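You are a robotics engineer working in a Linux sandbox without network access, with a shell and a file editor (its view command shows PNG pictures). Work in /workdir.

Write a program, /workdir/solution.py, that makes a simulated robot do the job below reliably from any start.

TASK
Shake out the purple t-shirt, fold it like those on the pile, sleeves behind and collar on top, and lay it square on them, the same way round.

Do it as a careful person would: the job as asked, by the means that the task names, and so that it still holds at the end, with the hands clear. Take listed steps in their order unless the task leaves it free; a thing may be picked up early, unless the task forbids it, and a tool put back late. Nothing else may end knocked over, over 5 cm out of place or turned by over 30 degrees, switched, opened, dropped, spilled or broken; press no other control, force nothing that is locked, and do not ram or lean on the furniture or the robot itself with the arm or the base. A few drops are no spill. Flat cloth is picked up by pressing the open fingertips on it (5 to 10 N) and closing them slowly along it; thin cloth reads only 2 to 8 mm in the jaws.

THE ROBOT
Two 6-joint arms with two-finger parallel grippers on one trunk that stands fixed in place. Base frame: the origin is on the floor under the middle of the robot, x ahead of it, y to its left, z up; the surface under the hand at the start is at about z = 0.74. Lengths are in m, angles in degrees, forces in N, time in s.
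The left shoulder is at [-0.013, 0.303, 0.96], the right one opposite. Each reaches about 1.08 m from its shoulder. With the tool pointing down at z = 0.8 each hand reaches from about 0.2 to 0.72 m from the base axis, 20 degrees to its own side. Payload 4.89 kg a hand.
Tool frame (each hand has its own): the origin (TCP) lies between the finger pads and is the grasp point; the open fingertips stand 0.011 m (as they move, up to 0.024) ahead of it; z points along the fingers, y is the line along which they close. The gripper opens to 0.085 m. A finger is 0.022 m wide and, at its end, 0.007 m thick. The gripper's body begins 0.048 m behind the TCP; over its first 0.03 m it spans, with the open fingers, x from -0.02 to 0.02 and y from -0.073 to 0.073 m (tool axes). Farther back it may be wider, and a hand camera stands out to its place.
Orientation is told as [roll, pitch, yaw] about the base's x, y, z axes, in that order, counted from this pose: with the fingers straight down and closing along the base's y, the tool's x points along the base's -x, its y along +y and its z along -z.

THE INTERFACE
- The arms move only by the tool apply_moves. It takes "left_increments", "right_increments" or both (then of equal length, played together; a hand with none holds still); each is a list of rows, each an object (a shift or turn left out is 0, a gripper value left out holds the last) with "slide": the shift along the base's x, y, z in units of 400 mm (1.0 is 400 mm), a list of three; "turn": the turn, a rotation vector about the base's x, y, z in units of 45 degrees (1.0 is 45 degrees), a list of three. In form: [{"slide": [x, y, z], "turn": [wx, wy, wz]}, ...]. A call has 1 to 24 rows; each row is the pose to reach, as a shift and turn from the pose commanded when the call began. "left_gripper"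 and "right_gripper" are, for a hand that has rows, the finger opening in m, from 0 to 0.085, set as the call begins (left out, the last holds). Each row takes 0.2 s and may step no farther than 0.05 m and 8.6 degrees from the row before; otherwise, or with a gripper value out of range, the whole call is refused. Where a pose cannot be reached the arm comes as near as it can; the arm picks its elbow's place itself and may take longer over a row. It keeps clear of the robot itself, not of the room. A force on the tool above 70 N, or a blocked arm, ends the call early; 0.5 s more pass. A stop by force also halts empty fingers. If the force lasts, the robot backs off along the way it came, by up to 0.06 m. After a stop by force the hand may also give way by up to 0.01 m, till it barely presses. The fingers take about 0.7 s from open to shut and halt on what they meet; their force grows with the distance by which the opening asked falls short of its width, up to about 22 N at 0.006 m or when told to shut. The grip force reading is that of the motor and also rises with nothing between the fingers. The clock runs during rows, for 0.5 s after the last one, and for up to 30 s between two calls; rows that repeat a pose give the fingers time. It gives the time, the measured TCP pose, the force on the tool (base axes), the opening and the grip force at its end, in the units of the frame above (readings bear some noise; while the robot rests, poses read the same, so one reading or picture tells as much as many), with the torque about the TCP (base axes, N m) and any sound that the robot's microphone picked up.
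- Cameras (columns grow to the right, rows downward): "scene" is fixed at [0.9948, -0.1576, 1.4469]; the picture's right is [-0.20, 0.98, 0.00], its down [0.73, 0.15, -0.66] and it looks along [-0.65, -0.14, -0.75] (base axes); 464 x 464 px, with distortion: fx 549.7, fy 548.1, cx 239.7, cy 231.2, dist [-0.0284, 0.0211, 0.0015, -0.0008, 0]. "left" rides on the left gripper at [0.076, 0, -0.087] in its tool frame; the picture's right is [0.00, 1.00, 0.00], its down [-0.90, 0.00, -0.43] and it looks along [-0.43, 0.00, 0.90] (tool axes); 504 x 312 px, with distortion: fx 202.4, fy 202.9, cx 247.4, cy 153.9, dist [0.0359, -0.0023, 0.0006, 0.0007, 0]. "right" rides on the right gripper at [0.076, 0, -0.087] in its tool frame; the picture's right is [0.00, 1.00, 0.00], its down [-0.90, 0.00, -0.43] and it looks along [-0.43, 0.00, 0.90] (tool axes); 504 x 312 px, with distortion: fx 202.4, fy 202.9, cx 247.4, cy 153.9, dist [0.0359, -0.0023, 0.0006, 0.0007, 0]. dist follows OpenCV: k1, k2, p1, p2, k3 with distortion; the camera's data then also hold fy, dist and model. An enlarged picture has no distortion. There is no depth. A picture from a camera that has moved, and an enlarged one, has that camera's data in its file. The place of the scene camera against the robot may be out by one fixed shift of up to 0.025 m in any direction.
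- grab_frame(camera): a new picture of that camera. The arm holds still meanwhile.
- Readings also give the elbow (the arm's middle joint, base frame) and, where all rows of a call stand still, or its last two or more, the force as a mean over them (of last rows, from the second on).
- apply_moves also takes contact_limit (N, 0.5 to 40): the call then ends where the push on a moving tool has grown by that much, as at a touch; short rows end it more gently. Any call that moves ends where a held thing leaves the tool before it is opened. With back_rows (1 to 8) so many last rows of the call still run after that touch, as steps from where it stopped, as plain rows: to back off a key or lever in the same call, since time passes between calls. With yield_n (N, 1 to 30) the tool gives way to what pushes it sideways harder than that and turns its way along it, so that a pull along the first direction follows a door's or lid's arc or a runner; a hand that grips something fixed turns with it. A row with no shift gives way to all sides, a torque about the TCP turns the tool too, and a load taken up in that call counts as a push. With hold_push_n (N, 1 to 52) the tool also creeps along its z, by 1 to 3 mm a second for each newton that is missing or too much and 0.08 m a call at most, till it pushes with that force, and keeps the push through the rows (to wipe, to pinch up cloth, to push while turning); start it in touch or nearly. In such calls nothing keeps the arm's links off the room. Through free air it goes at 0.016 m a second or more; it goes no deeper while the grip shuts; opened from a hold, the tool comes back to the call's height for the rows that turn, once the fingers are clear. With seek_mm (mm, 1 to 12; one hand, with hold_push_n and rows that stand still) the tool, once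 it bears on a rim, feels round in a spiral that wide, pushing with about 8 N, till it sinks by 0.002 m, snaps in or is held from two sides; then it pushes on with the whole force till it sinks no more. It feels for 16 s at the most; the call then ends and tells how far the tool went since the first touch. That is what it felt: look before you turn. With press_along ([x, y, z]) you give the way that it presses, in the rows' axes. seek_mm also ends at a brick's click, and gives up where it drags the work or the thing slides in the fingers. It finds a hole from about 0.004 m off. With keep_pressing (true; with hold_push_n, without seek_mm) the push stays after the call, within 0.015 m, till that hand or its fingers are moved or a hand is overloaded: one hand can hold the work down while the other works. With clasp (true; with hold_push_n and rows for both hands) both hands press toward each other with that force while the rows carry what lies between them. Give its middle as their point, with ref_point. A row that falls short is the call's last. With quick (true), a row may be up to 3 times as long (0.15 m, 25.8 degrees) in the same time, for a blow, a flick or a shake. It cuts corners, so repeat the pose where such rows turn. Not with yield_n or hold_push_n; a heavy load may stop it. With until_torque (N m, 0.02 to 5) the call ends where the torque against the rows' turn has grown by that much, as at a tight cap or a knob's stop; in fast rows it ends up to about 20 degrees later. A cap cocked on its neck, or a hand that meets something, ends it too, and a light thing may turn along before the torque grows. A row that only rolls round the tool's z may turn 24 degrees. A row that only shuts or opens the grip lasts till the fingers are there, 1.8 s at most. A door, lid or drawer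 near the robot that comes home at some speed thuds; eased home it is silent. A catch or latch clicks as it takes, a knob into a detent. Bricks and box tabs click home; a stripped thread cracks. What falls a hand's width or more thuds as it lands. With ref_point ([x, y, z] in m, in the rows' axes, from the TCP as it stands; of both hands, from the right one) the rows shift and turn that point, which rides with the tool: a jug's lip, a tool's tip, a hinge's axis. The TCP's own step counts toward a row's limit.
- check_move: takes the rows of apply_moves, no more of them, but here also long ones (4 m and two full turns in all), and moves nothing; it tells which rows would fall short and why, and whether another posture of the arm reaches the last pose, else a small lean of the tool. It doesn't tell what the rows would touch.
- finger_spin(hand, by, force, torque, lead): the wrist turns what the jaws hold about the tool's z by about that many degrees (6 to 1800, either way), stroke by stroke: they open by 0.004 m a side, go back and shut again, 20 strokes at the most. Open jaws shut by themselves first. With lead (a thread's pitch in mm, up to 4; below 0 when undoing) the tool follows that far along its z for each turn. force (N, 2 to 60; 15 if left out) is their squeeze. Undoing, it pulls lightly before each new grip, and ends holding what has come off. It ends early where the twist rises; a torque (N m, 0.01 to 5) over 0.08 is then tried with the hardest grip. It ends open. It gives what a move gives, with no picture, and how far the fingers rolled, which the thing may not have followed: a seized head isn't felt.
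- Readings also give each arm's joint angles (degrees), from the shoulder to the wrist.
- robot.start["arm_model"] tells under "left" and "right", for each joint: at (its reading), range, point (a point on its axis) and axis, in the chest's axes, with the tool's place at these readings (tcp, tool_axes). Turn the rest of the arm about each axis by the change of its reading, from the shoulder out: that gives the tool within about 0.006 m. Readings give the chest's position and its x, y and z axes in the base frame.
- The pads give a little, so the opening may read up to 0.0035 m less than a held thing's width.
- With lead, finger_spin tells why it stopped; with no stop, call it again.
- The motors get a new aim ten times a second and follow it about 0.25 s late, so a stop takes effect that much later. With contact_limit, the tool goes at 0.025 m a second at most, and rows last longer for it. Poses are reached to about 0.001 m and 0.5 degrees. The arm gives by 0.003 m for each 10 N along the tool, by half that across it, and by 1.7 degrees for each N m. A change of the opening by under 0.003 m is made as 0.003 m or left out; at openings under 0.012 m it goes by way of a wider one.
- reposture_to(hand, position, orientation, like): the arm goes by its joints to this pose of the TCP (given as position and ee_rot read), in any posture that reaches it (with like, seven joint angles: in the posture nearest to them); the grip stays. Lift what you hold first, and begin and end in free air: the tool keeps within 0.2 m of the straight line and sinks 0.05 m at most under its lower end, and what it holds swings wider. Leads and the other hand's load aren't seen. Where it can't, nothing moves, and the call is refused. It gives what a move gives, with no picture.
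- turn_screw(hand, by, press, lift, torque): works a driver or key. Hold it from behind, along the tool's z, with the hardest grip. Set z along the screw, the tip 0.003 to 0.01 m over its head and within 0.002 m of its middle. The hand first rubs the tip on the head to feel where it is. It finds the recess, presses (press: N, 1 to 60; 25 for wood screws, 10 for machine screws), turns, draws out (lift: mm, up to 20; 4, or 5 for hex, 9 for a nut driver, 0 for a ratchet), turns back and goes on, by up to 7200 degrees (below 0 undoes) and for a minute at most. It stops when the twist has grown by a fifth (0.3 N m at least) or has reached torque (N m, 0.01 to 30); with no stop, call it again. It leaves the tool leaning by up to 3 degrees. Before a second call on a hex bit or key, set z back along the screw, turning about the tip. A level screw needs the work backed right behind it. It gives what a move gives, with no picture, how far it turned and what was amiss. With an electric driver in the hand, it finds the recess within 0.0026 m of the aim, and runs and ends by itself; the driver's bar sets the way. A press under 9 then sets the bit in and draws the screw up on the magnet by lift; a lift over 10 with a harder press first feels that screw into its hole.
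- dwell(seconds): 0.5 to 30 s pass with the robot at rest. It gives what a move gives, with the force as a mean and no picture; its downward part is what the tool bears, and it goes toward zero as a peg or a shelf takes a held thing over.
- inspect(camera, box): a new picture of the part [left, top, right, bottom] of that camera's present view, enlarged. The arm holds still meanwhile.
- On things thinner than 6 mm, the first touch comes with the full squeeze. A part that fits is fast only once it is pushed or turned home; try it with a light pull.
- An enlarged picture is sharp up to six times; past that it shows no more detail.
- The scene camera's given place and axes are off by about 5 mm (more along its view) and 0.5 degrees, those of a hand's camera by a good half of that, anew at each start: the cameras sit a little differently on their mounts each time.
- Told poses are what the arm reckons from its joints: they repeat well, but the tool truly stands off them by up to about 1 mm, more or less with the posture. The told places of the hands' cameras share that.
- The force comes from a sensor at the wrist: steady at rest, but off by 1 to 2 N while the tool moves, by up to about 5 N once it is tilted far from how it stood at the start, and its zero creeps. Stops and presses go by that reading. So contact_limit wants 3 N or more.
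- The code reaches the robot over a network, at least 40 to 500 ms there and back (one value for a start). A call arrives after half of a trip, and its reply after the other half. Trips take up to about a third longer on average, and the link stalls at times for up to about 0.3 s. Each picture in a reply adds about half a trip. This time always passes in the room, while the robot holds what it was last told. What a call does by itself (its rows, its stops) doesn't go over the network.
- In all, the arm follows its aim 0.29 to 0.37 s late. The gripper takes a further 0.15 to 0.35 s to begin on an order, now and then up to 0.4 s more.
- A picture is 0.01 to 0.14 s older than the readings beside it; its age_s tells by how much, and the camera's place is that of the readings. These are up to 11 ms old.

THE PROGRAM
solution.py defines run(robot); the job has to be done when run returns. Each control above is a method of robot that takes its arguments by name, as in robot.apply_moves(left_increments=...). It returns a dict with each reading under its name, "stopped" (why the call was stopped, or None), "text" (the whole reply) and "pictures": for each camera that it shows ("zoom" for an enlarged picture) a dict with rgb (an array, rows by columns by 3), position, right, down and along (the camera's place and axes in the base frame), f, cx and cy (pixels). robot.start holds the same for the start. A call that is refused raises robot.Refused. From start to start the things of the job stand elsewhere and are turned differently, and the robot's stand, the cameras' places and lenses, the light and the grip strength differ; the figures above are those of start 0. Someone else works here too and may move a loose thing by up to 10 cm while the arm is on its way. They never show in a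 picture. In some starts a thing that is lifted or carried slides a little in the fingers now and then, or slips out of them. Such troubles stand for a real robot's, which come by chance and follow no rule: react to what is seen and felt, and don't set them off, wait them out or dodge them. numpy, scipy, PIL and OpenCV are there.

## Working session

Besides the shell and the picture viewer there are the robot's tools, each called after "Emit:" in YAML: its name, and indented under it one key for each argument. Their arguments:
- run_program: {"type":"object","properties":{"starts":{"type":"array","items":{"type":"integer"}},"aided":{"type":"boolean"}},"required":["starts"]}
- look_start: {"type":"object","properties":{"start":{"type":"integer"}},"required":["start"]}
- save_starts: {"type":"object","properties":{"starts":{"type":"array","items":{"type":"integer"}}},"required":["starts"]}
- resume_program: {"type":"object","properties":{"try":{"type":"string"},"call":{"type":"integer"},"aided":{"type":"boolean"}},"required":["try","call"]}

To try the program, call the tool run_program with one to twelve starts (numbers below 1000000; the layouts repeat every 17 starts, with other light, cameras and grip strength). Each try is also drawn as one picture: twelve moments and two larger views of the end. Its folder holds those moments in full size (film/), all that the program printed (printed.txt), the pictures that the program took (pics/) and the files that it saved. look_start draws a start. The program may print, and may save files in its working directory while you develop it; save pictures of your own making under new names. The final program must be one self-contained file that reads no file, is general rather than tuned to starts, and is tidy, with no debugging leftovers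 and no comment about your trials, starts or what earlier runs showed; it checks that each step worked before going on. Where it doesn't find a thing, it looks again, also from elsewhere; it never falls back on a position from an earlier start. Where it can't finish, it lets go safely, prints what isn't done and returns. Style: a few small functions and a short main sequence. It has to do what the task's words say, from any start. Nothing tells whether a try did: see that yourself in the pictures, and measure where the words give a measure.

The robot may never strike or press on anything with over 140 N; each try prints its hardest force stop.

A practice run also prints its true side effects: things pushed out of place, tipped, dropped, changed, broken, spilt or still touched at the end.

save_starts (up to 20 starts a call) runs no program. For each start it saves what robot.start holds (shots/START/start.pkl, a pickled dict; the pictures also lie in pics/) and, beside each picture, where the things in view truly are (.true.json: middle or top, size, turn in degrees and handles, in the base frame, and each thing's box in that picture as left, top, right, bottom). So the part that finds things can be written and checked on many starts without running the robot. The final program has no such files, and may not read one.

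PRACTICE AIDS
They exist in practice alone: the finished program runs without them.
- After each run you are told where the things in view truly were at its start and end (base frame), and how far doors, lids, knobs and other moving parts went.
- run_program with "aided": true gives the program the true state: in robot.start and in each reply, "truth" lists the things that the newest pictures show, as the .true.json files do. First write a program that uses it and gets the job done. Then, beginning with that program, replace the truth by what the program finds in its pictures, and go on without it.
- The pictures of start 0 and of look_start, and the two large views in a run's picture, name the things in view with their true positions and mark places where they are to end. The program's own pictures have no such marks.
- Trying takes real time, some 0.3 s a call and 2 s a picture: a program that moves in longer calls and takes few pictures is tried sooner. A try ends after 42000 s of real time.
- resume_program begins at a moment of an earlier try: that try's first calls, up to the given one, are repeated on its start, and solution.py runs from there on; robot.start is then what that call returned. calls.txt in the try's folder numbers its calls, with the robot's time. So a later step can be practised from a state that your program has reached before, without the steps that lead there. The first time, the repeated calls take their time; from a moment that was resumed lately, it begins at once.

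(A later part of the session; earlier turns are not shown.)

```bash
cd /workdir; cat dev/c1_arms.py dev/c2_see.py
```

```text
"""Shakes out the purple t-shirt, folds it like those on the pile and lays it on them.

Points are (x, y) in the base frame and heights count from the table top. A hand's pose is
[x, y, height, lean x, lean y, yaw] of its fingertips; the lean is the way its top is tipped.
"""
import itertools
import re
from types import SimpleNamespace

import cv2
import numpy as np
from scipy import ndimage, optimize
from scipy.spatial.transform import Rotation

TABLE = 0.74
TIP = 0.023
TRAVEL_HEIGHT = 0.16
SIDE = {"left": 1, "right": -1}
BASE = {hand: np.array([0.06, 0.42 * side, 0.96 - TABLE]) for hand, side in SIDE.items()}
PARK = {hand: np.array([0.44, 0.44 * side, 0.30, 0, 0, 0]) for hand, side in SIDE.items()}
DOWN = np.diag([-1.0, 1.0, -1.0])
CELL = 0.002
GRID = np.stack(np.meshgrid(np.arange(0, 1.4, CELL), np.arange(-1.1, 1.0, CELL), indexing="ij"), -1)
RANDOM = np.random.default_rng(0)

PILE_HEIGHT, PILE_SIZE = 0.042, np.array([0.189, 0.229])
HALF_WIDTH, LENGTH = 0.161, 0.446
LAST_START, LAST_LAY = 850, 1150


class Unfinished(Exception):
    """The job cannot go on."""


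class Spoiled(Unfinished):
    """The shirt has to be shaken out anew."""


# ---------------------------------------------------------------- plane geometry

def norm(v):
    return np.linalg.norm(v, axis=-1)


def unit(v):
    return v / (norm(v)[..., None] + 1e-12)


def angle(v):
    return np.degrees(np.arctan2(v[..., 1], v[..., 0]))


def heading(degrees):
    return np.stack([np.cos(np.radians(degrees)), np.sin(np.radians(degrees))], -1)


def left_of(v):
    return np.stack([-v[..., 1], v[..., 0]], -1)


def wrap(degrees, period=360):
    return (degrees + period / 2) % period - period / 2


def above(value, limit):
    return np.maximum(value - limit, 0)


def at(image, points):
    """Values of an image over GRID at these points."""
    index = np.rint((points[..., :2] - GRID[0, 0]) / CELL).astype(int)
    return image[index[..., 0].clip(0, image.shape[0] - 1), index[..., 1].clip(0, image.shape[1] - 1)]


def level(relief, point):
    """The height of what cloth at this point lies on: the table or the pile."""
    return PILE_HEIGHT * (at(relief, point) == PILE_HEIGHT)


def mirrored(points):
    return np.vstack([points, np.multiply(points, [-1, 1])])


class Frame:
    """Axes on the table: y runs along a direction, x to the left of it."""

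    def __init__(self, origin, degrees):
        self.origin, self.angle = np.asarray(origin, float), float(degrees)
        self.y = heading(self.angle)
        self.x = left_of(self.y)

    def world(self, points):
        return self.origin + np.asarray(points) @ [self.x, self.y]

    def local(self, points):
        return (points - self.origin) @ np.transpose([self.x, self.y])


# ---------------------------------------------------------------- a model of the arms

BALLS = np.array([35, 50, 50, 55, 40, 60, 60, 50, 50, 60, 60, 60, 60, 60, 90, 90, 68, 68, 68, 85, 85]) / 1000
OWN_ARM_GAP = np.array([0.15, 0.17, 0.18, 0.19, 0.15, 0.19, 0.15])
HULL = np.array([[a * x, b * y, z] for a in (1, -1) for b in (1, -1)
                 for x, y, z in ((0.012, 0.035, -0.035), (0.02, 0.06, -0.07), (0.04, 0.04, -0.12))]
                + [[0.10, y, z] for y in (0.025, -0.025) for z in (-0.095, -0.13)])
LEANS = np.array([p for p in itertools.product(np.arange(-67.5, 68, 7.5), repeat=2) if np.hypot(*p) <= 70])
LEAN_CHANGE = norm(LEANS[:, None] - LEANS) ** 2 / 60


def tool_axes(poses):
    poses = np.atleast_2d(poses)
    lean = Rotation.from_rotvec(np.c_[-poses[:, 4], poses[:, 3], np.zeros(len(poses))], degrees=True)
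    return (lean * Rotation.from_euler("z", poses[:, 5:], degrees=True)).as_matrix() @ DOWN


def arm_at(hand, poses):
    """Centres of the BALLS that cover the arm, how far it is stretched, and its last joint's angle."""
    poses, side, base = np.atleast_2d(poses), SIDE[hand], BASE[hand]
    axes, tip = tool_axes(poses), poses[:, :3]
    x, z = axes[:, :, 0], axes[:, :, 2]
    wrist3 = tip - (TIP + 0.242) * z
    swing = angle(wrist3 - base) + side * np.degrees(np.arcsin(np.minimum(0.134 / norm((wrist3 - base)[:, :2]), 1)))
    across = np.c_[-left_of(heading(swing)), np.zeros(len(poses))]
    link = unit(np.cross(across, z))
    wrist2 = wrist3 - 0.1 * link
    wrist1 = wrist2 - 0.134 * side * across
    span, ahead = norm(wrist1 - base), unit(wrist1 - base)
    foot = np.clip((0.425 ** 2 - 0.392 ** 2 + span ** 2) / (2 * span), 0, 0.425)[:, None]
    elbow = base + foot * ahead + np.sqrt(0.425 ** 2 - foot ** 2) * np.cross(across, ahead)
    balls = [tip - k * z for k in (0.04, 0.09, 0.145, 0.205)] + [tip - 0.11 * z + 0.076 * x, wrist3, wrist2]
    balls += [wrist3 - 0.035 * z, wrist2 - 0.035 * link, (wrist1 + wrist2) / 2]
    balls += [wrist1 + k * (elbow - wrist1) for k in np.linspace(0, 1, 5)]
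    balls += [elbow + k * (base - elbow) + 0.138 * side * across for k in np.linspace(0, 1, 5)] + [base + 0 * tip]
    roll = np.degrees(np.arctan2((np.cross(x, link) * z).sum(1), -(x * link).sum(1)))
    rough = swing - poses[:, 5]
    return np.stack(balls, 1), span, rough + wrap(roll - rough)


def distances(a, b):
    return np.sqrt(above((a ** 2).sum(-1)[..., None] + (b ** 2).sum(-1)[..., None, :] - 2 * a @ b.swapaxes(-1, -2), 0))


def trouble(hand, poses, relief):
    """By how much each pose is out of reach or too near the room or the robot's body; and the arm's balls."""
    shape, poses = poses.shape[:-1], poses.reshape(-1, 6)
    balls, span, roll = arm_at(hand, poses)
    hull = poses[:, None, :3] + HULL @ tool_axes(poses).swapaxes(1, 2)
    total = above(span, 0.80) + above(abs(roll), 166) / 500 + above(at(relief, poses), poses[:, 2])
    total += above(at(relief, hull) + 0.012, hull[..., 2]).max(1)
    total += above(at(relief, balls[:, 5:11]) + 0.08, balls[:, 5:11, 2]).max(1)
    total += above(OWN_ARM_GAP, distances(balls[:, :7], balls[:, 16:]).min(2)).max(1)
    total += above(0.15, norm(balls[:, :11, :2])).max(1)
    return total.reshape(shape), balls.reshape(*shape, -1, 3)


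def clash(balls, others, margin):
    """By how much two arms are nearer to each other than the margin."""
    return above(margin + BALLS[:, None] + BALLS, distances(balls, others)).max((-1, -2))


def within_reach(hand, poses):
    poses = np.array(poses, float)
    poses[:, :2] -= 1.2 * above(arm_at(hand, poses)[1], 0.807)[:, None] * unit(poses[:, :2] - BASE[hand][:2])
    return poses


def rows_between(start, end, step, turn):
    change = end - start
    count = np.ceil(max(norm(change[:, :3]).max() / step, norm(change[:, 3:]).max() / turn, 1))
    return list(np.linspace(start, end, int(count) + 1)[1:])


def plan_travel(start, goal, relief):
    """A route of poses for both hands that keeps them high and the arms apart, and how tight it gets."""
    def raised(poses):
        return np.maximum(poses, [-np.inf, -np.inf, TRAVEL_HEIGHT, -np.inf, -np.inf, -np.inf])

    def rated(stations):
        route = np.array([start, raised(start), *raised(stations), raised(goal), goal])
        rows = np.vstack([rows_between(a, b, 0.04, 8) for a, b in zip(route, route[1:])])
        (left, left_balls), (right, right_balls) = (trouble(hand, rows[:, i], relief) for i, hand in enumerate(SIDE))
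        tight = clash(left_balls, right_balls, 0.08)
        cost = len(rows) + 1e4 * np.sum(tight ** 2 + left ** 2 + right ** 2) + np.sum(above(norm(stations[..., 3:5]), 45) ** 2)
        return SimpleNamespace(route=route, tight=tight.max(), cost=cost,
                               clear=tight.max() <= max(tight[0], tight[-1], 0.02) and max(left + right) < 0.03)

    best = rated(np.empty((0, 2, 6)))
    if not best.clear:
        stops = np.array([start, list(PARK.values()), goal])
        orders = [[0, 0, 0], [0, 0, 1], [0, 1, 1], [1, 1, 1], [0, 1, 2], [1, 1, 2], [1, 2, 2], [2, 2, 2]]
        routes = [rated(np.stack([stops[a, 0], stops[b, 1]], 1)) for a in orders for b in orders]
        best = min(routes + [rated(np.linspace(start, goal, 5)[1:-1])], key=lambda option: option.cost)
        for _ in range(0 if best.clear else 250):
            change = RANDOM.normal(size=(3, 2, 6)) * [0.06, 0.06, 0.06, 12, 12, 20] * (RANDOM.random((3, 2, 1)) < 0.3)
            best = min(best, rated(best.route[2:-2] + change), key=lambda option: option.cost)
    return best


def lean_choices(hand, closing, way, relief):
    """All poses along a way of [x, y, height, wished lean, turn], by [way round, waypoint, lean], with their cost."""
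    swing = angle(way[0, :2] - BASE[hand][:2])
    yaws = swing + wrap(closing + np.array([-90, 90]) - swing)
    poses = np.tile(way[:, None], (2, 1, len(LEANS), 1))
    poses[..., 3:5] = (LEANS @ np.stack([heading(yaws), heading(yaws + 90)], 1))[:, None]
    poses[..., 5] += yaws[:, None, None]
    bad, balls = trouble(hand, poses, relief)
    cost = norm(poses[..., 3:5] - way[:, None, 3:5]) ** 2 / 60
    cost[:, 0] += np.where(LEANS[:, 1] == 0, 0.02 * abs(yaws - swing)[:, None], np.inf)
    return SimpleNamespace(poses=poses, bad=bad, balls=balls, cost=cost)


def smoothest(choices, others):
    """The path through the choices that changes its lean least and keeps clear of the other arm's balls."""
    bad = choices.bad + sum(clash(choices.balls, balls[:, None], 0.035) for balls in others)
    cost = choices.cost + 6000 * bad
    total, links = cost[:, 0], []
    for row in cost.swapaxes(0, 1)[1:]:
        step = total[:, None] + LEAN_CHANGE
        links.append(step.argmin(2))
        total = step.min(2) + row
    way_round, *leans = np.unravel_index(total.argmin(), total.shape)
    for link in links[::-1]:
        leans.insert(0, link[way_round, leans[0]])
    index = way_round, np.arange(len(leans)), leans
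    return SimpleNamespace(cost=total.min(), poses=choices.poses[index], balls=choices.balls[index], trouble=bad[index].max())


def plan_paths(closings, ways, relief):
    """Paths for one hand or both, each planned in turn round the other."""
    choices = {hand: lean_choices(hand, closings[hand], np.array(way, float), relief) for hand, way in ways.items()}
    parked = [arm_at(hand, PARK[hand])[0] for hand in SIDE if hand not in ways]
    paths = {}
    for hand in list(ways) * (2 * len(ways) - 1):
        paths[hand] = smoothest(choices[hand], parked + [path.balls for other, path in paths.items() if other != hand])
    return paths


def waypoint(point, height, lean=(0, 0), turn=0):
    return [*point, height, *lean, turn]


def line_turn(left, right):
    """How far the line from the right hand to the left one is turned from the arms' most open stance."""
    middle = (left + right) / 2
    return wrap(angle(left - right) - angle(unit(BASE["left"][:2] - middle) - unit(BASE["right"][:2] - middle)))


def plan_pinch(hand, spot, inward, bite, relief):
    """The line along which to close the fingers at a spot: inward over the cloth's edge if the arm allows it."""
    turns = np.array([0, 20, -20, 40, -40, 65, -65, 90])
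    leans = np.unique(LEANS)
    costs = []
    for closing in angle(inward) + turns:
        yaw = wrap(closing - 90 - angle(spot - BASE[hand][:2]), 180) + angle(spot - BASE[hand][:2])
        poses = np.array([waypoint(spot, level(relief, spot), lean * heading(y), y)
                          for y in (yaw, yaw - 180, yaw + 180) for lean in leans])
        costs.append((6000 * trouble(hand, poses, relief)[0] + norm(poses[:, 3:5]) ** 2 / 200).min())
    cost, askew = min(zip(costs + abs(turns) / 4, turns))
    shift = heading(angle(inward) + askew) * np.cos(np.radians(askew)) * bite / 2
    return SimpleNamespace(closing=angle(inward) + askew, askew=askew, spot=spot, shift=shift, held=spot + shift, cost=cost)


def plan_carry(spots, routes, relief, bite=0.04):
    """The best way to pinch at spots [(point, inward)] and follow one of routes(pinches), or None."""
    best = None
    for hands in itertools.permutations(SIDE, len(spots)):
        pinches = {hand: plan_pinch(hand, *spot, bite, relief) for hand, spot in zip(hands, spots)}
        crossed = len(hands) == 2 and abs(line_turn(pinches["left"].spot, pinches["right"].spot)) > 105
        if crossed or max(pinch.cost for pinch in pinches.values()) > 120:
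            continue
        for extra, ways, *note in routes(pinches):
            if best and extra > best.cost:
                break
            ways = {hand: [waypoint(pinch.spot, level(relief, pinch.spot)), *way] for (hand, pinch), way in zip(pinches.items(), ways)}
            paths = plan_paths({hand: pinch.closing for hand, pinch in pinches.items()}, ways, relief)
            cost = extra + sum(paths[hand].cost + pinches[hand].cost for hand in hands)
            if max(path.trouble for path in paths.values()) < 0.012 and (best is None or cost < best.cost):
                best = SimpleNamespace(cost=cost, pinches=pinches, bite=bite, note=note,
                                       paths={hand: path.poses for hand, path in paths.items()})
    return best


# ---------------------------------------------------------------- moving the arms

class Arms:
    def __init__(self, robot):
        self.robot, self.reading, self.relief = robot, robot.start, np.zeros((1, 1))
        self.yaw = {hand: robot.start[hand + "_ee_rot"][2] for hand in SIDE}

    def pose(self, hand):
        axes = Rotation.from_euler("xyz", self.reading[hand + "_ee_rot"], degrees=True).as_matrix() @ DOWN
        tip = self.reading[hand + "_position"] + TIP * axes[:, 2] - [0, 0, TABLE]
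        lean = -unit(axes[:2, 2]) * np.degrees(np.arccos(np.clip(-axes[2, 2], -1, 1)))
        yaw = angle((tool_axes(np.r_[tip, lean, 0])[0] @ DOWN).T @ axes[:, 1]) - 90
        return np.r_[tip, lean, self.yaw[hand] + wrap(yaw - self.yaw[hand])]

    def holding(self, hands):
        return all(0.0008 < self.reading[hand + "_gripper_width"] < 0.028 for hand in hands)

    def play(self, rows, opening=None, **options):
        """One call with rows of poses, the first being the present one; gives the number of rows that ran."""
        for hand, poses in rows.items():
            axes = tool_axes(poses)
            tcp = poses[:, :3] - TIP * axes[:, :, 2]
            turns = Rotation.from_matrix(axes @ axes[0].T).as_rotvec(degrees=True) / 45
            options[hand + "_increments"] = [{"slide": slide.tolist(), "turn": turn.tolist()}
                                             for slide, turn in zip((tcp[1:] - tcp[0]) / 0.4, turns[1:])]
            if opening is not None:
                options[hand + "_gripper"] = opening
        self.reading = self.robot.apply_moves(**options)
        short = re.search(r"(?:as the arm can:|stopped in) row (\d+)", self.reading["text"])
        done = min(int(short[1]), len(poses) - 1) if short else len(poses) - 1
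        self.yaw.update({hand: poses[done, 5] for hand, poses in rows.items()})
        return done

    def go(self, paths, step=0.045, wait=0, settle=1, **options):
        """Moves the hands together through their paths' poses; tells whether nothing stopped them."""
        goals = np.array([within_reach(hand, path) for hand, path in paths.items()]).swapaxes(0, 1)
< truncated lines 319-333 >
...urn max(norm(self.pose(hand)[:3] - goal[:3]) for hand, goal in goals.items())

    def travel(self, goals, opening=None):
        """Takes empty hands to their goals; a hand without a goal parks."""
        goals = {hand: within_reach(hand, [goal])[0] for hand, goal in goals.items()}
        for attempt in range(4):
            ends = {**PARK, **(goals if attempt != 2 else {})}
            way = plan_travel(np.array([self.pose(hand) for hand in SIDE]), np.array(list(ends.values())), self.relief)
            pace = dict(step=0.11, quick=True) if way.tight < 0.03 and attempt == 0 else dict(step=0.04)
            self.go(dict(zip(SIDE, way.route[1:].swapaxes(0, 1))), opening=opening, **pace)
            if self.miss({**PARK, **goals}) < 0.03 and (not goals or self.miss(goals) < 0.01):
                return True
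        return False

    def press(self, poses, opening, thickness, force):
        """Sets the open fingertips down on cloth that lies up to this high; tells whether they bear on it."""
        def over(height):
            return {hand: pose + [0, 0, height + 0.011 * np.sin(np.radians(norm(pose[3:5]))), 0, 0, 0] for hand, pose in poses.items()}

        if not self.travel(over(0.115), opening):
            return False
        unloaded = {hand: self.reading[hand + "_ft_force"][2] for hand in poses}
        self.go({hand: [pose] for hand, pose in over(thickness + 0.006).items()}, step=0.03, settle=0)
        for _ in range(4):
            self.go({hand: [self.pose(hand)] for hand in poses}, settle=2 + int(thickness / 0.006),
                    hold_push_n=force, press_along=[0, 0, -1])
            if all(self.reading[hand + "_ft_force"][2] - unloaded[hand] > 0.45 * force for hand in poses):
                return True
        return False

    def pinch(self, plan, thickness, force):
        """Presses, then sweeps the outer finger over the cloth's edge to the inner one."""
        if not self.press({hand: path[0] for hand, path in plan.paths.items()}, plan.bite, thickness, force):
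            return False
        paths = {hand: self.pose(hand) + np.outer([0.5, 1], np.r_[pinch.shift, 0, 0, 0, 0])
                 for hand, pinch in plan.pinches.items()}
        self.go(paths, wait=1, opening=0, hold_push_n=force, press_along=[0, 0, -1])
        return self.holding(paths)

    def release(self, plan, stroke):
        """Opens the fingers and rises, first stroking the pinched fold flat along their closing line."""
        self.go({hand: [self.pose(hand)] for hand in plan.paths}, settle=0, opening=plan.bite)
        paths = {}
        for hand, path in plan.paths.items():
            along = heading(plan.pinches[hand].closing + path[-1, 5] - path[0, 5])
            rises = 0.004 + 0.03 * np.sin(np.radians(norm(path[-1, 3:5]))), 0.095
            paths[hand] = self.pose(hand) + [np.r_[stroke * along, rise, 0, 0, 0] for rise in rises]
        self.go(paths, step=0.03, settle=0)

    def carry(self, plan, thickness=0.0, force=7, stroke=0.0, shake_at=None, slow_from=None):
        """Pinches, follows the plan and lets go; tells whether the cloth was held all the way."""
        def follow(index, **options):
            return self.go({hand: path[index] for hand, path in plan.paths.items()}, **options)

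        if plan is None:
            return False
        held = self.pinch(plan, thickness, force)
        if held and shake_at:
            held = (follow(slice(1, shake_at + 1), settle=0)
                    and follow(shake_at + np.array([1, 1, 0, 0, 1, 1, 0, 0]), step=0.14, settle=0, quick=True)
                    and follow(slice(shake_at + 2, None), wait=5))
        elif held and slow_from:
            held = follow(slice(1, slow_from), step=0.035) and follow(slice(slow_from, None), step=0.02, wait=2)
        elif held:
            held = follow(slice(1, None), step=0.035)
        if not held and max(self.pose(hand)[2] for hand in plan.paths) > 0.17:
            follow(slice(-2, None))
        self.release(plan, stroke * held)
        return held


# ---------------------------------------------------------------- seeing

def overhead(picture, height):
    """A picture redrawn over GRID as if all in it lay at this height, with the table's colour made white."""
    ray = np.dstack([GRID, np.full(GRID.shape[:2], TABLE + height)]) - picture["position"]
    depth = np.maximum(ray @ picture["along"], 1e-3)
    x, y = np.clip(ray @ picture["right"] / depth, -2, 2), np.clip(ray @ picture["down"] / depth, -2, 2)
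    k1, k2, p1, p2, k3 = picture.get("dist", np.zeros(5))
    r2 = x * x + y * y
    radial = 1 + r2 * (k1 + r2 * (k2 + r2 * k3))
    column = picture["f"] * (x * radial + 2 * p1 * x * y + p2 * (r2 + 2 * x * x)) + picture["cx"]
    row = picture.get("fy", picture["f"]) * (y * radial + p1 * (r2 + 2 * y * y) + 2 * p2 * x * y) + picture["cy"]
    rgb = np.asarray(picture["rgb"], np.float32)
    inside = (r2 < 4) & (column > 1) & (row > 1) & (column < rgb.shape[1] - 2) & (row < rgb.shape[0] - 2)
    seen = inside & ((y < 0.13) | (abs(x) < 0.30) & (y < 0.62))
    light = rgb[rgb.sum(2) >= np.percentile(rgb.sum(2), 75)]
    rgb = cv2.remap(rgb / np.median(light, 0), column.astype(np.float32), row.astype(np.float32), cv2.INTER_LINEAR)
    red, green, blue = cv2.GaussianBlur(rgb * inside[..., None], (0, 0), 0.8).transpose(2, 0, 1)
    total = red + green + blue + 0.2
    return SimpleNamespace(
        picture=picture, seen=seen, light=np.log(total),
        purple=((blue - green) / total > 0.075) & (blue > red),
        pink=((red - green) / total > 0.075) & (blue > green) & (red > blue),
        orange=((red - blue) / total > 0.13) & (green > blue))


def largest(mask):
    labels, _ = ndimage.label(mask)
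    return labels == 1 + np.argmax(np.bincount(labels.ravel(), minlength=2)[1:])


def grown(mask, reach):
    return cv2.distanceTransform(np.uint8(~mask), cv2.DIST_L2, 5) * CELL <= reach


def signed_gap(mask):
    outside, inside = (cv2.distanceTransform(np.uint8(m), cv2.DIST_L2, 5) for m in (~mask, mask))
    return CELL * np.where(mask, 0.5 - inside, outside - 0.5)


def garment(view, colour):
    """The largest patch of a colour together with its orange print, or None."""
    core = largest(~grown(~grown(colour, 0.003), 0.005))
    core = grown(core, 0.003)
    if core.sum() * CELL ** 2 < 0.005:
        return None
    hull = cv2.fillConvexPoly(np.zeros(core.shape, np.uint8), cv2.convexHull(cv2.findNonZero(np.uint8(core))), 1) > 0
    emblem = view.orange & grown(hull, 0.006)
    mask = core | grown(emblem, 0.012) & ~grown(~grown(core | emblem, 0.012), 0.012)
    mask = ndimage.binary_fill_holes(largest(mask))
    edge = max(cv2.findContours(np.uint8(mask), cv2.RETR_EXTERNAL, cv2.CHAIN_APPROX_NONE)[0], key=len)
    corners = cv2.approxPolyDP(edge, 2.5, True)[:, 0]
    return SimpleNamespace(
        view=view, mask=mask, points=GRID[mask], emblem=GRID[emblem & mask], area=mask.sum() * CELL ** 2,
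        outline=GRID[edge[:, 0, 1], edge[:, 0, 0]], corners=GRID[corners[:, 1], corners[:, 0]],
        gap=signed_gap(mask), whole=view.seen[grown(mask, 0.008)].all())


def photograph(arms, centre, facing=None, height=0.48):
    """A picture of the table round a point, from the hand that is nearest to it."""
    hand = min(SIDE, key=lambda h: norm(centre - BASE[h][:2]))
    out = unit(centre - BASE[hand][:2])
    ahead = out if facing is None else facing
    poses = np.array([waypoint(centre - 0.05 * ahead - back * out, height, 5 * ahead - 100 * back * out,
                               angle(out) + wrap(angle(ahead) - angle(out))) for back in np.arange(0, 0.4, 0.01)])
    arms.travel({hand: poses[np.argmin(trouble(hand, poses, arms.relief)[0])]}, opening=0.085)
    return arms.robot.grab_frame(camera=hand)["pictures"][hand]


def find(arms, colour, centre, level, height=0.48):
    """The garment of this colour, seen whole. Looks again from elsewhere where it is cut off or missing."""
    places = [centre + offset for offset in ([0, 0.3], [0, -0.3], [0.2, 0], [-0.2, 0])]
    cloth, facing = None, None
    for attempt in range(7):
        view = overhead(photograph(arms, centre, facing, height), level)
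        cloth = garment(view, getattr(view, colour) & view.seen)
        if cloth and (cloth.whole or attempt >= 2):
            return cloth
        if cloth:
            centre, size, turn = cv2.minAreaRect(np.float32(cloth.outline))
            centre, height = np.array(centre), height + 0.04
            out = angle(centre - min(BASE.values(), key=lambda base: norm(centre - base[:2]))[:2])
            facing = heading(out + wrap(turn + 90 * (size[0] > size[1]) - out, 180))
        elif places:
            centre = places.pop(0)
    raise Unfinished(f"the {colour} shirt was not found")


def shows_print(cloth):
    return len(cloth.emblem) * CELL ** 2 > 0.002


def rectangle(cloth, collar):
    """The frame at the middle of a folded shirt, with y roughly at the collar's angle, and its size."""
    def bounds(degrees):
        return np.percentile(Frame([0, 0], degrees).local(cloth.points[::3]), [1.5, 98.5], axis=0)

    turn = min(collar + np.arange(-45, 45, 1.0), key=lambda degrees: np.ptp(bounds(degrees), axis=0).prod())
    return Frame(Frame([0, 0], turn).world(bounds(turn).mean(0)), turn), np.ptp(bounds(turn), axis=0) / 0.97


# ---------------------------------------------------------------- the table and what stands on it

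def table_edge(view, centre):
    """The table's frame: origin on its front edge, y inward. The edge is the strongest step down in brightness."""
    clear = view.seen & ~grown(view.purple | view.pink, 0.015)
    inward = angle(centre) + np.arange(-70, 70, 1.0)
    depths, along = np.arange(0.04, 0.5, 0.004), np.arange(-0.28, 0.281, 0.01)
    ahead = heading(inward)[:, None, None]
    lines = centre - depths[:, None, None] * ahead + along[:, None] * left_of(ahead)
    near, far = lines - 0.006 * ahead, lines + 0.006 * ahead
    step = np.clip(at(view.light, far) - at(view.light, near), -0.4, 0.4) * at(clear, near) * at(clear, far)
    i, j = np.unravel_index(step.mean(2).argmax(), step.shape[:2])
    return Frame(centre - depths[j] * heading(inward[i]), inward[i])


def wall_depth(view, frame):
    """How far in the table meets the wall: a dark seam along it."""
    depths, along = np.arange(0.45, 0.9, 0.004), np.arange(-0.35, 0.351, 0.01)
    lines = frame.world(np.stack(np.broadcast_arrays(along, depths[:, None]), -1))
    sides = [lines - 0.02 * frame.y, lines + 0.02 * frame.y]
    dip = np.minimum(*[at(view.light, side) for side in sides]) - at(view.light, lines)
    return depths[(np.clip(dip, -0.05, 0.05) * at(view.seen, sides[0]) * at(view.seen, sides[1])).sum(1).argmax()]


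def find_tub(picture, where):
    """The cells under the washing tub, found by its thin bright rim."""
    view = overhead(picture, 0.083)
    light = cv2.GaussianBlur(view.light, (0, 0), 1.0)
    ridge = np.max([light - np.maximum(np.roll(light, step, (0, 1)), np.roll(light, np.negative(step), (0, 1)))
                    for step in ((5, 0), (0, 5), (4, 4), (4, -4))], axis=0)
    ridge = np.float32(np.clip(ridge, 0, 0.06) * (where & ~grown(~view.seen, 0.015)))[::2, ::2]
    patch = np.stack(np.meshgrid(*[np.arange(-46, 47) * 2 * CELL] * 2, indexing="ij"), -1)

    def beyond_rim(frame, points):
        corner = abs(frame.local(points)) - [0.098, 0.093]
        return norm(above(corner, 0)) + np.minimum(corner.max(-1), 0) - 0.032

    best = (0.018, None)
    for degrees in range(0, 180, 3):
        rim = np.float32(abs(beyond_rim(Frame([0, 0], degrees), patch)) < 0.003)
        score = cv2.filter2D(ridge, -1, rim / rim.sum(), borderType=cv2.BORDER_CONSTANT)
        if score.max() > best[0]:
            best = score.max(), Frame(GRID[::2, ::2][np.unravel_index(score.argmax(), score.shape)], degrees)
    return best[0], beyond_rim(best[1], GRID) < 0.025 if best[1] else np.zeros(GRID.shape[:2], bool)


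class Table:
    """relief: the height of what stands at each cell; crowding: how far a cell lies outside the free top."""

    def __init__(self, arms):
        views = [overhead(picture, 0.03) for picture in arms.robot.start["pictures"].values()]
        near = (norm(GRID) > 0.35) & (norm(GRID) < 1.1)
        heap = max((largest(view.purple & near) for view in views), key=np.sum)
        shirt = self.find_shirt(arms, GRID[heap].mean(0) if heap.any() else np.array([0.65, 0]), 0.01)
        self.frame = table_edge(shirt.view, self.shirt_at)
        self.read([photograph(arms, self.frame.world([across, 0.28]), self.frame.y) for across in (0.22, 0, -0.22)])
        self.find_pile(arms)

    def read(self, pictures):
        views = [overhead(picture, 0) for picture in pictures]
        across, depth = self.frame.local(GRID).transpose(2, 0, 1)
        wall = np.median([wall_depth(view, self.frame) for view in views])
        self.top = (depth > 0) & (depth < wall) & (abs(across) < 0.65)
        seen = np.any([view.seen for view in views], axis=0)
        shirt = grown(np.any([largest(view.purple) for view in views], axis=0), 0.02)
        pink = np.any([view.pink & view.seen for view in views], axis=0) & self.top & (depth > 0.02) & ~shirt
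        pile = largest(~grown(~pink, 0.014))
        self.pile_at = GRID[pile].mean(0) if pile.any() else self.frame.origin
        self.fixed = np.where(depth > 0, 0.0, np.where(GRID[..., 0] < 0.2, 0.06, -0.3))
        self.fixed[self.top & (~seen & (depth > 0.2) | grown(pink & ~grown(pile, 0.08), 0.015))] = 0.06
        plain = self.top & (depth > 0.03) & ~grown(pink, 0.025) & ~shirt
        self.fixed[max((find_tub(picture, plain) for picture in pictures), key=lambda tub: tub[0])[1]] = 0.09
        self.fixed[(depth > wall - 0.02) | (across > np.where(depth > -0.1, 0.58, 0.5))] = 1.0
        self.top &= (abs(across) < 0.45) & (depth > 0.025)

    def find_pile(self, arms):
        cloth = find(arms, "pink", self.pile_at, PILE_HEIGHT - 0.012, height=0.36)
        if not shows_print(cloth):
            raise Unfinished("it could not be seen which way round the pile lies")
        frame, self.pile_size = rectangle(cloth, angle(cloth.points.mean(0) - cloth.emblem.mean(0)))
        self.set_pile(arms, frame)

    def find_shirt(self, arms, centre, level, height=0.48):
        cloth = find(arms, "purple", centre, level, height)
        self.shirt_at = cloth.points.mean(0)
        return cloth

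    def set_pile(self, arms, frame):
        self.pile, self.pile_at = frame, frame.origin
        under = (abs(frame.local(GRID)) < PILE_SIZE / 2).all(-1)
        self.relief = arms.relief = np.where(under, PILE_HEIGHT, self.fixed)
        free = self.top & ~grown(self.relief > 0, 0.025) & ~grown(self.relief > 0.05, 0.03) & ~grown(self.relief > 0.5, 0.07)
        self.crowding = cv2.distanceTransform(np.uint8(~free), cv2.DIST_L2, 5) * CELL
        self.spots = GRID[::8, ::8][self.crowding[::8, ::8] < 0.02]
```

```bash
cd /workdir; sed -n 312,338p dev/c1_arms.py; cat dev/c3_spread.py
```

```text
        done = min(int(short[1]), len(poses) - 1) if short else len(poses) - 1
        self.yaw.update({hand: poses[done, 5] for hand, poses in rows.items()})
        return done

    def go(self, paths, step=0.045, wait=0, settle=1, **options):
        """Moves the hands together through their paths' poses; tells whether nothing stopped them."""
        goals = np.array([within_reach(hand, path) for hand, path in paths.items()]).swapaxes(0, 1)
        goals, turn = list(goals) + [goals[-1]] * settle, 20 if options.get("quick") else 7
        for _ in range(8):
            rows, reached = [np.array([self.pose(hand) for hand in paths])] * (1 + wait), []
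            for goal in goals:
                rows += rows_between(rows[-1], goal, step, turn)
                reached.append(len(rows) - 1)
            done = self.play(dict(zip(paths, np.swapaxes(rows[:25], 0, 1))), **options)
            skipped = done < len(rows[1:25])
            goals, wait = [goal for goal, row in zip(goals, reached) if row > done][skipped and done not in reached:], 0
            if self.reading["stopped"] or not goals:
                break
        return not self.reading["stopped"]

    def miss(self, goals):
        return max(norm(self.pose(hand)[:3] - goal[:3]) for hand, goal in goals.items())

    def travel(self, goals, opening=None):
        """Takes empty hands to their goals; a hand without a goal parks."""
        goals = {hand: within_reach(hand, [goal])[0] for hand, goal in goals.items()}
        for attempt in range(4):


# ---------------------------------------------------------------- the shape of a t-shirt
# In a shirt's frame the origin is the middle of the hem and y points to the collar.

def polyline(*corners, spacing=0.015):
    return np.vstack([np.linspace(a, b, max(2, int(norm(np.subtract(b, a)) / spacing))) for a, b in zip(corners, corners[1:])])


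HEM = polyline((-0.14, 0), (0.14, 0))
HEM_END = np.vstack([HEM, mirrored(polyline((HALF_WIDTH, 0.02), (HALF_WIDTH, 0.11)))])
FLANK = polyline((HALF_WIDTH, 0.02), (HALF_WIDTH, 0.22))
SHOULDERS = mirrored(polyline((0, 0.43), (0.03, 0.435), (0.052, 0.445), (0.075, 0.433), (0.125, 0.406), spacing=0.008))


def gaps(cloth, frame, shape):
    """How far each point of a shape lies outside the cloth."""
    return ndimage.map_coordinates(cloth.gap, ((frame.world(shape) - GRID[0, 0]) / CELL).T, order=1, mode="nearest")


def fit(cloth, frame, shape):
    """The frame near this one in which the shape lies best on the cloth's outline."""
    def moved(change):
        return Frame(frame.origin + change[:2], frame.angle + 300 * change[2])

    best = optimize.least_squares(lambda change: np.r_[gaps(cloth, moved(change), shape), 0.15 * change],
                                  np.zeros(3), loss="soft_l1", f_scale=0.003, x_scale=0.01)
    return moved(best.x)


def find_hem(cloth):
    """The frame of the likeliest hem, a straight edge of the shirt's width between square corners, and its misfit."""
    def misfit(frame):
        hollow = above(gaps(cloth, frame, HEM_END * [0.8, 0.8] + [0, 0.03]), 0)
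        x, y = frame.local(cloth.outline).T
        stray = above(abs(x[y < 0.1]).max(initial=0), 0.19) + above(-y.min(), 0.03)
        return np.minimum(abs(gaps(cloth, frame, HEM_END)), 0.03).mean() + hollow.mean() + 0.2 * stray

    guesses = [Frame((a + b) / 2, angle(b - a) + 90) for a, b in itertools.permutations(cloth.corners, 2)
               if 0.22 < norm(b - a) < 0.36]
    frames = [fit(cloth, frame, HEM_END) for frame in sorted(guesses, key=misfit)[:5]]
    return min(((frame, misfit(frame)) for frame in frames), key=lambda found: found[1], default=(None, 1))


def flat_frame(cloth, hem, slack):
    """The shirt's frame if it lies flat and open with both sleeves out, within limits times the slack; else None."""
    x, y = hem.local(cloth.outline).T
    short = LENGTH - y[abs(x) < 0.08].max()
    body = np.vstack([mirrored(FLANK[:-3]), HEM, SHOULDERS - [0, short]])
    frame = fit(cloth, hem, body)
    misfit = abs(gaps(cloth, frame, body))
    sleeves = min(x[y > 0.2].max(initial=0), -x[y > 0.2].min(initial=0))
    if max(abs(short) / 0.028, misfit.mean() / 0.0044, np.percentile(misfit, 95) / 0.0135) < slack and sleeves > 0.175:
        return frame


def tip_spot(table, cloth, tip):
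    """Where to pinch a tip of the outline, farther in on the pile, and the direction into the cloth."""
    inward = unit(cloth.points[norm(cloth.points - tip) < 0.05].mean(0) - tip)
    return tip + (0.04 if level(table.relief, tip + 0.04 * inward) else 0.016) * inward, inward


def hem_corner(cloth, frame, side):
    points = frame.local(cloth.outline)
    points = points[points[:, 1] < 0.12]
    return points[np.argmax(points @ [side, -1])]


# ---------------------------------------------------------------- shaking out

def strain(hand, points, height):
    """A rough cost of having this hand at these points."""
    away, other = norm(points - BASE[hand][:2]), norm(points - BASE[hand][:2] * [1, -1])
    reach = np.hypot(away, height - BASE[hand][2])
    return 100 * above(reach, 0.85) + 3000 * above(reach, 1.05) + 500 * above(0.33, away) + 500 * above(0.47, other)


def pair_strain(left, right, height=0):
    crossing = abs(line_turn(left, right))
    return strain("left", left, height) + strain("right", right, height) + 0.1 * above(crossing, 45) + 3 * above(crossing, 85)


def either_way(first, second):
    return np.minimum(pair_strain(first, second), pair_strain(second, first))


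def placements(table, footprint, cost):
    """For each direction, the frame on the free top that costs least: [(cost, frame)], best first."""
    found = []
    for degrees in np.arange(0, 360, 10) + table.frame.angle:
        frame = Frame([0, 0], degrees)

        def where(point):
            return table.spots + frame.world(point)

        crowding = at(table.crowding, table.spots[:, None] + frame.world(footprint))
        costs = 1500 * crowding.max(1) + 3000 * crowding.mean(1) + cost(where, degrees)
        costs += 30 * norm(where(footprint.mean(0)) - table.frame.world([-0.04, 0.26]))
        found.append((costs.min(), Frame(table.spots[costs.argmin()], degrees)))
    return sorted(found, key=lambda option: option[0])


def lay_ways(pinches, frame, offsets, drop, turn=0):
    """Ways that lift the held points till the cloth hangs free, shake it, and lay it down along the frame's y."""
    top, start = drop + 0.05, frame.world([0, 1.08 * drop])
    held = np.array([pinch.held for pinch in pinches.values()])
    middle = held.mean(0)
    ways = []
    for point, offset in zip(held, offsets):
        arm = angle(point - middle)
        radius = np.linspace(0.95 * norm(point - middle), 0.92 * abs(offset), 4)
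        way = [waypoint(middle + radius[0] * heading(arm), 0.13)]
        way += [waypoint(middle + k / 3 * (start - middle) + radius[k] * heading(arm + k / 3 * turn),
                         top * share, turn=k / 3 * turn) for k, share in ((1, 0.7), (2, 0.95), (3, 1))]
        way += [waypoint(way[-1][:2], top + 0.09, turn=turn)]
        way += [waypoint(frame.world([taut * offset, short * drop]), 0.012 + high * drop, turn=turn)
                for short, high, taut in zip((1.08, 0.82, 0.49, 0.2, 0), (1.03, 0.64, 0.26, 0.06, 0), (0.94, 0.97, 0.98, 1, 1))]
        ways.append(way)
    return ways


def draw_out(arms, table, cloth, laid):
    """Lifts the shirt by a tip, at best the one that hung lowest when it was last laid, and lays it down in a line."""
    def routes(pinches):
        hand, = pinches

        def cost(where, _):
            near, far = where([0, 0]), where([0, 0.48])
            inland = table.frame.local(where([0, 0.3]))[:, 1]
            return strain(hand, near, 0) + strain(hand, where([0, 0.54]), 0.6) + either_way(near, far) + 2000 * above(0.19, inland)

        for extra, frame in placements(table, mirrored(polyline((0.03, -0.02), (0.11, 0.25), (0.08, 0.48), spacing=0.06)), cost)[:3]:
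            yield extra, lay_ways(pinches, frame, [0], 0.5), frame

    tips = cloth.outline[::4]
    slimness = np.array([-np.sum(norm(cloth.points[::4] - tip) < 0.06) / 700 for tip in tips])
    score = slimness + 1.5 * norm(tips - cloth.points.mean(0)) - 5 * at(table.crowding, tips) + 0.01 * RANDOM.normal(size=len(tips))
    if laid:
        score += 5 * laid.local(tips)[:, 1]
    for _ in range(4):
        tip = tips[score.argmax()]
        plan = plan_carry([tip_spot(table, cloth, tip)], routes, table.relief)
        if plan:
            return lay(arms, table, plan, 0.5, thickness=0.012)
        score[norm(tips - tip) < 0.06] = -np.inf


def lay_strain(where, x, drop):
    """A rough cost of a lay with the left hand this far to the left and the right hand opposite."""
    return sum(pair_strain(where([x, y]), where([-x, y]), height) for y, height in ((0, 0), (1.08 * drop, drop + 0.1)))


def plan_two_handed(table, spots, drop, half, places, sides=(1, -1), bite=0.04):
    """Lays the cloth from two spots, held 2 * half apart, at one of places(x of the left hand).
    Side +1 puts the first spot on the left of the frame's y."""
    def routes(pinches):
        first, held = SIDE[next(iter(pinches))], np.array([pinch.held for pinch in pinches.values()])
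        options = [(cost, frame, side) for side in sides for cost, frame in places(side * first * half)]
        for cost, frame, side in sorted(options, key=lambda option: option[0]):
            offsets = [side * half, -side * half]
            turn = line_turn(*frame.world([[offsets[0], 0], [offsets[1], 0]])[::first]) - line_turn(*held[::first])
            turn += wrap(angle(side * frame.x) - angle(held[0] - held[1]) - turn)
            yield cost, lay_ways(pinches, frame, offsets, drop, turn), frame

    return plan_carry(spots, routes, table.relief, bite)


def folding_places(table, side):
    """Where the shirt can be laid, with the left hand on this side of it, and then folded: [(cost, frame)]."""
    def cost(where, _):
        laying = lay_strain(where, 0.135 * side, 0.44)
        halving = np.min([sum(pair_strain(where([x, y]), where([-x, y])) for y in (0, 0.39)) for x in (0.07, -0.07)], 0)
        sides = sum(np.minimum(either_way(where([0.15 * side, 0]), where([0.21 * side, 0.32])), 30) for side in (1, -1))
        return laying + halving + sides

    def sequel(laid):
        frames = [Frame(laid.world(drift), laid.angle) for drift in mirrored([[0.015, 0], [0.015, -0.03]])]
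        halvings = [plan_half_fold(table, frame, mirrored([[0.072, 0.012]]), LENGTH) for frame in frames]
        return sum(0.1 * plan.cost + sum(abs(pinch.askew) / 2 for pinch in plan.pinches.values()) if plan else 150
                   for plan in halvings)

    footprint = mirrored(polyline((0, -0.02), (0.175, -0.02), (0.175, 0.2), (0.225, 0.32), (0.07, 0.44), (0, 0.44), spacing=0.06))
    return [(rough + sequel(frame), frame) for rough, frame in placements(table, footprint, cost)[:6]]


def lay(arms, table, plan, drop, thickness, stroke=0.0):
    """Carries out a lay; gives the frame along which the cloth was laid, or None."""
    if plan and arms.carry(plan, thickness, stroke=stroke, shake_at=4):
        table.shirt_at = plan.note[0].world([0, drop / 2])
        return plan.note[0]


def lay_by_tips(arms, table, cloth, tips, sides=(1, -1)):
    """Hangs the shirt from two tips of its outline."""
    spots = [tip_spot(table, cloth, tip) for tip in tips]
    half = 0.49 * norm(spots[0][0] - spots[1][0]) - 0.018
    footprint = mirrored(polyline((0, -0.02), (half + 0.02, -0.02), (half * 0.8, 0.33), (0, 0.36), spacing=0.07))

    def places(x):
        return placements(table, footprint, lambda where, _: lay_strain(where, x, 0.34))[:3]

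    if half > 0.11:
        return lay(arms, table, plan_two_handed(table, spots, 0.34, half, places, sides), 0.3, thickness=0.008, stroke=-0.03)


def far_tips(cloth, laid):
    """The tip that hung lowest, and the one farthest from it."""
    first = cloth.corners[np.argmax(laid.local(cloth.corners)[:, 1])]
    return first, cloth.corners[np.argmax(norm(cloth.corners - first))]


def sleeve_tips(cloth, hem):
    points = cloth.outline[hem.local(cloth.outline)[:, 1] > 0.2]
    return [points[np.argmax(hem.local(points) @ [side, 0.3])] for side in (1, -1)]


def lay_by_hem(arms, table, cloth, hem, face_up, bite=0.028):
    """Hangs the shirt from the corners of its hem and lays it on its face where both hands can fold it."""
    inward, inset, stroke = ([0, 1], [0.014, 0.010], 0.03) if face_up else ([1, 0], [0.010, 0.014], -0.02)
    spots = [(hem.world(hem_corner(cloth, hem, side) + np.multiply(inset, [-side, 1])),
              hem.world(np.multiply(inward, [-side, 1])) - hem.origin) for side in (1, -1)]
    half = HALF_WIDTH - 0.002 - inset[0] - inward[0] * bite / 2

    def places(x):
        return [(cost + 50 * table.used.count(frame), frame) for cost, frame in table.folding_places[np.sign(x)]]

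    plan = plan_two_handed(table, spots, 0.44, half, places, [-1 if face_up else 1], bite)
    table.used.append(lay(arms, table, plan, 0.42, thickness=0.004, stroke=stroke))
    return table.used[-1]


def shake_out(arms, table):
    """Lays the shirt down again and again till it lies flat on its face; gives what is seen then, and its frame."""
    laid, face_up, steps = None, False, ["none"]
    while arms.reading["clock"] < LAST_LAY:
        cloth = table.find_shirt(arms, table.shirt_at, level(table.relief, table.shirt_at) + 0.006)
        hem, misfit = find_hem(cloth)
        spread = misfit < 0.009 and steps[-4:] != ["hem"] * 4
        face_up = not face_up if steps[-1] == "sleeves" else shows_print(cloth)
        if misfit < 0.009 and not face_up and steps[-1] == "hem":
            flat = flat_frame(cloth, hem, min(0.85 + 0.12 * steps.count("hem"), 1.5))
            if flat:
                return cloth, flat
        tangled = steps[-1] == "tips" and cloth.area < 0.055 or steps[-2:] == ["tips"] * 2
        if spread and steps[-2:] != ["failed"] * 2:
            step, laid = "hem", lay_by_hem(arms, table, cloth, hem, face_up)
        elif spread and steps[-3:] != ["failed"] * 3:
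            step, laid = "sleeves", lay_by_tips(arms, table, cloth, sleeve_tips(cloth, hem), [1])
        elif laid and not tangled:
            step, laid = "tips", lay_by_tips(arms, table, cloth, far_tips(cloth, laid))
        else:
            step, laid = "draw", draw_out(arms, table, cloth, laid)
        steps.append(step if laid else "failed")
    raise Unfinished("the shirt could not be spread flat")
```

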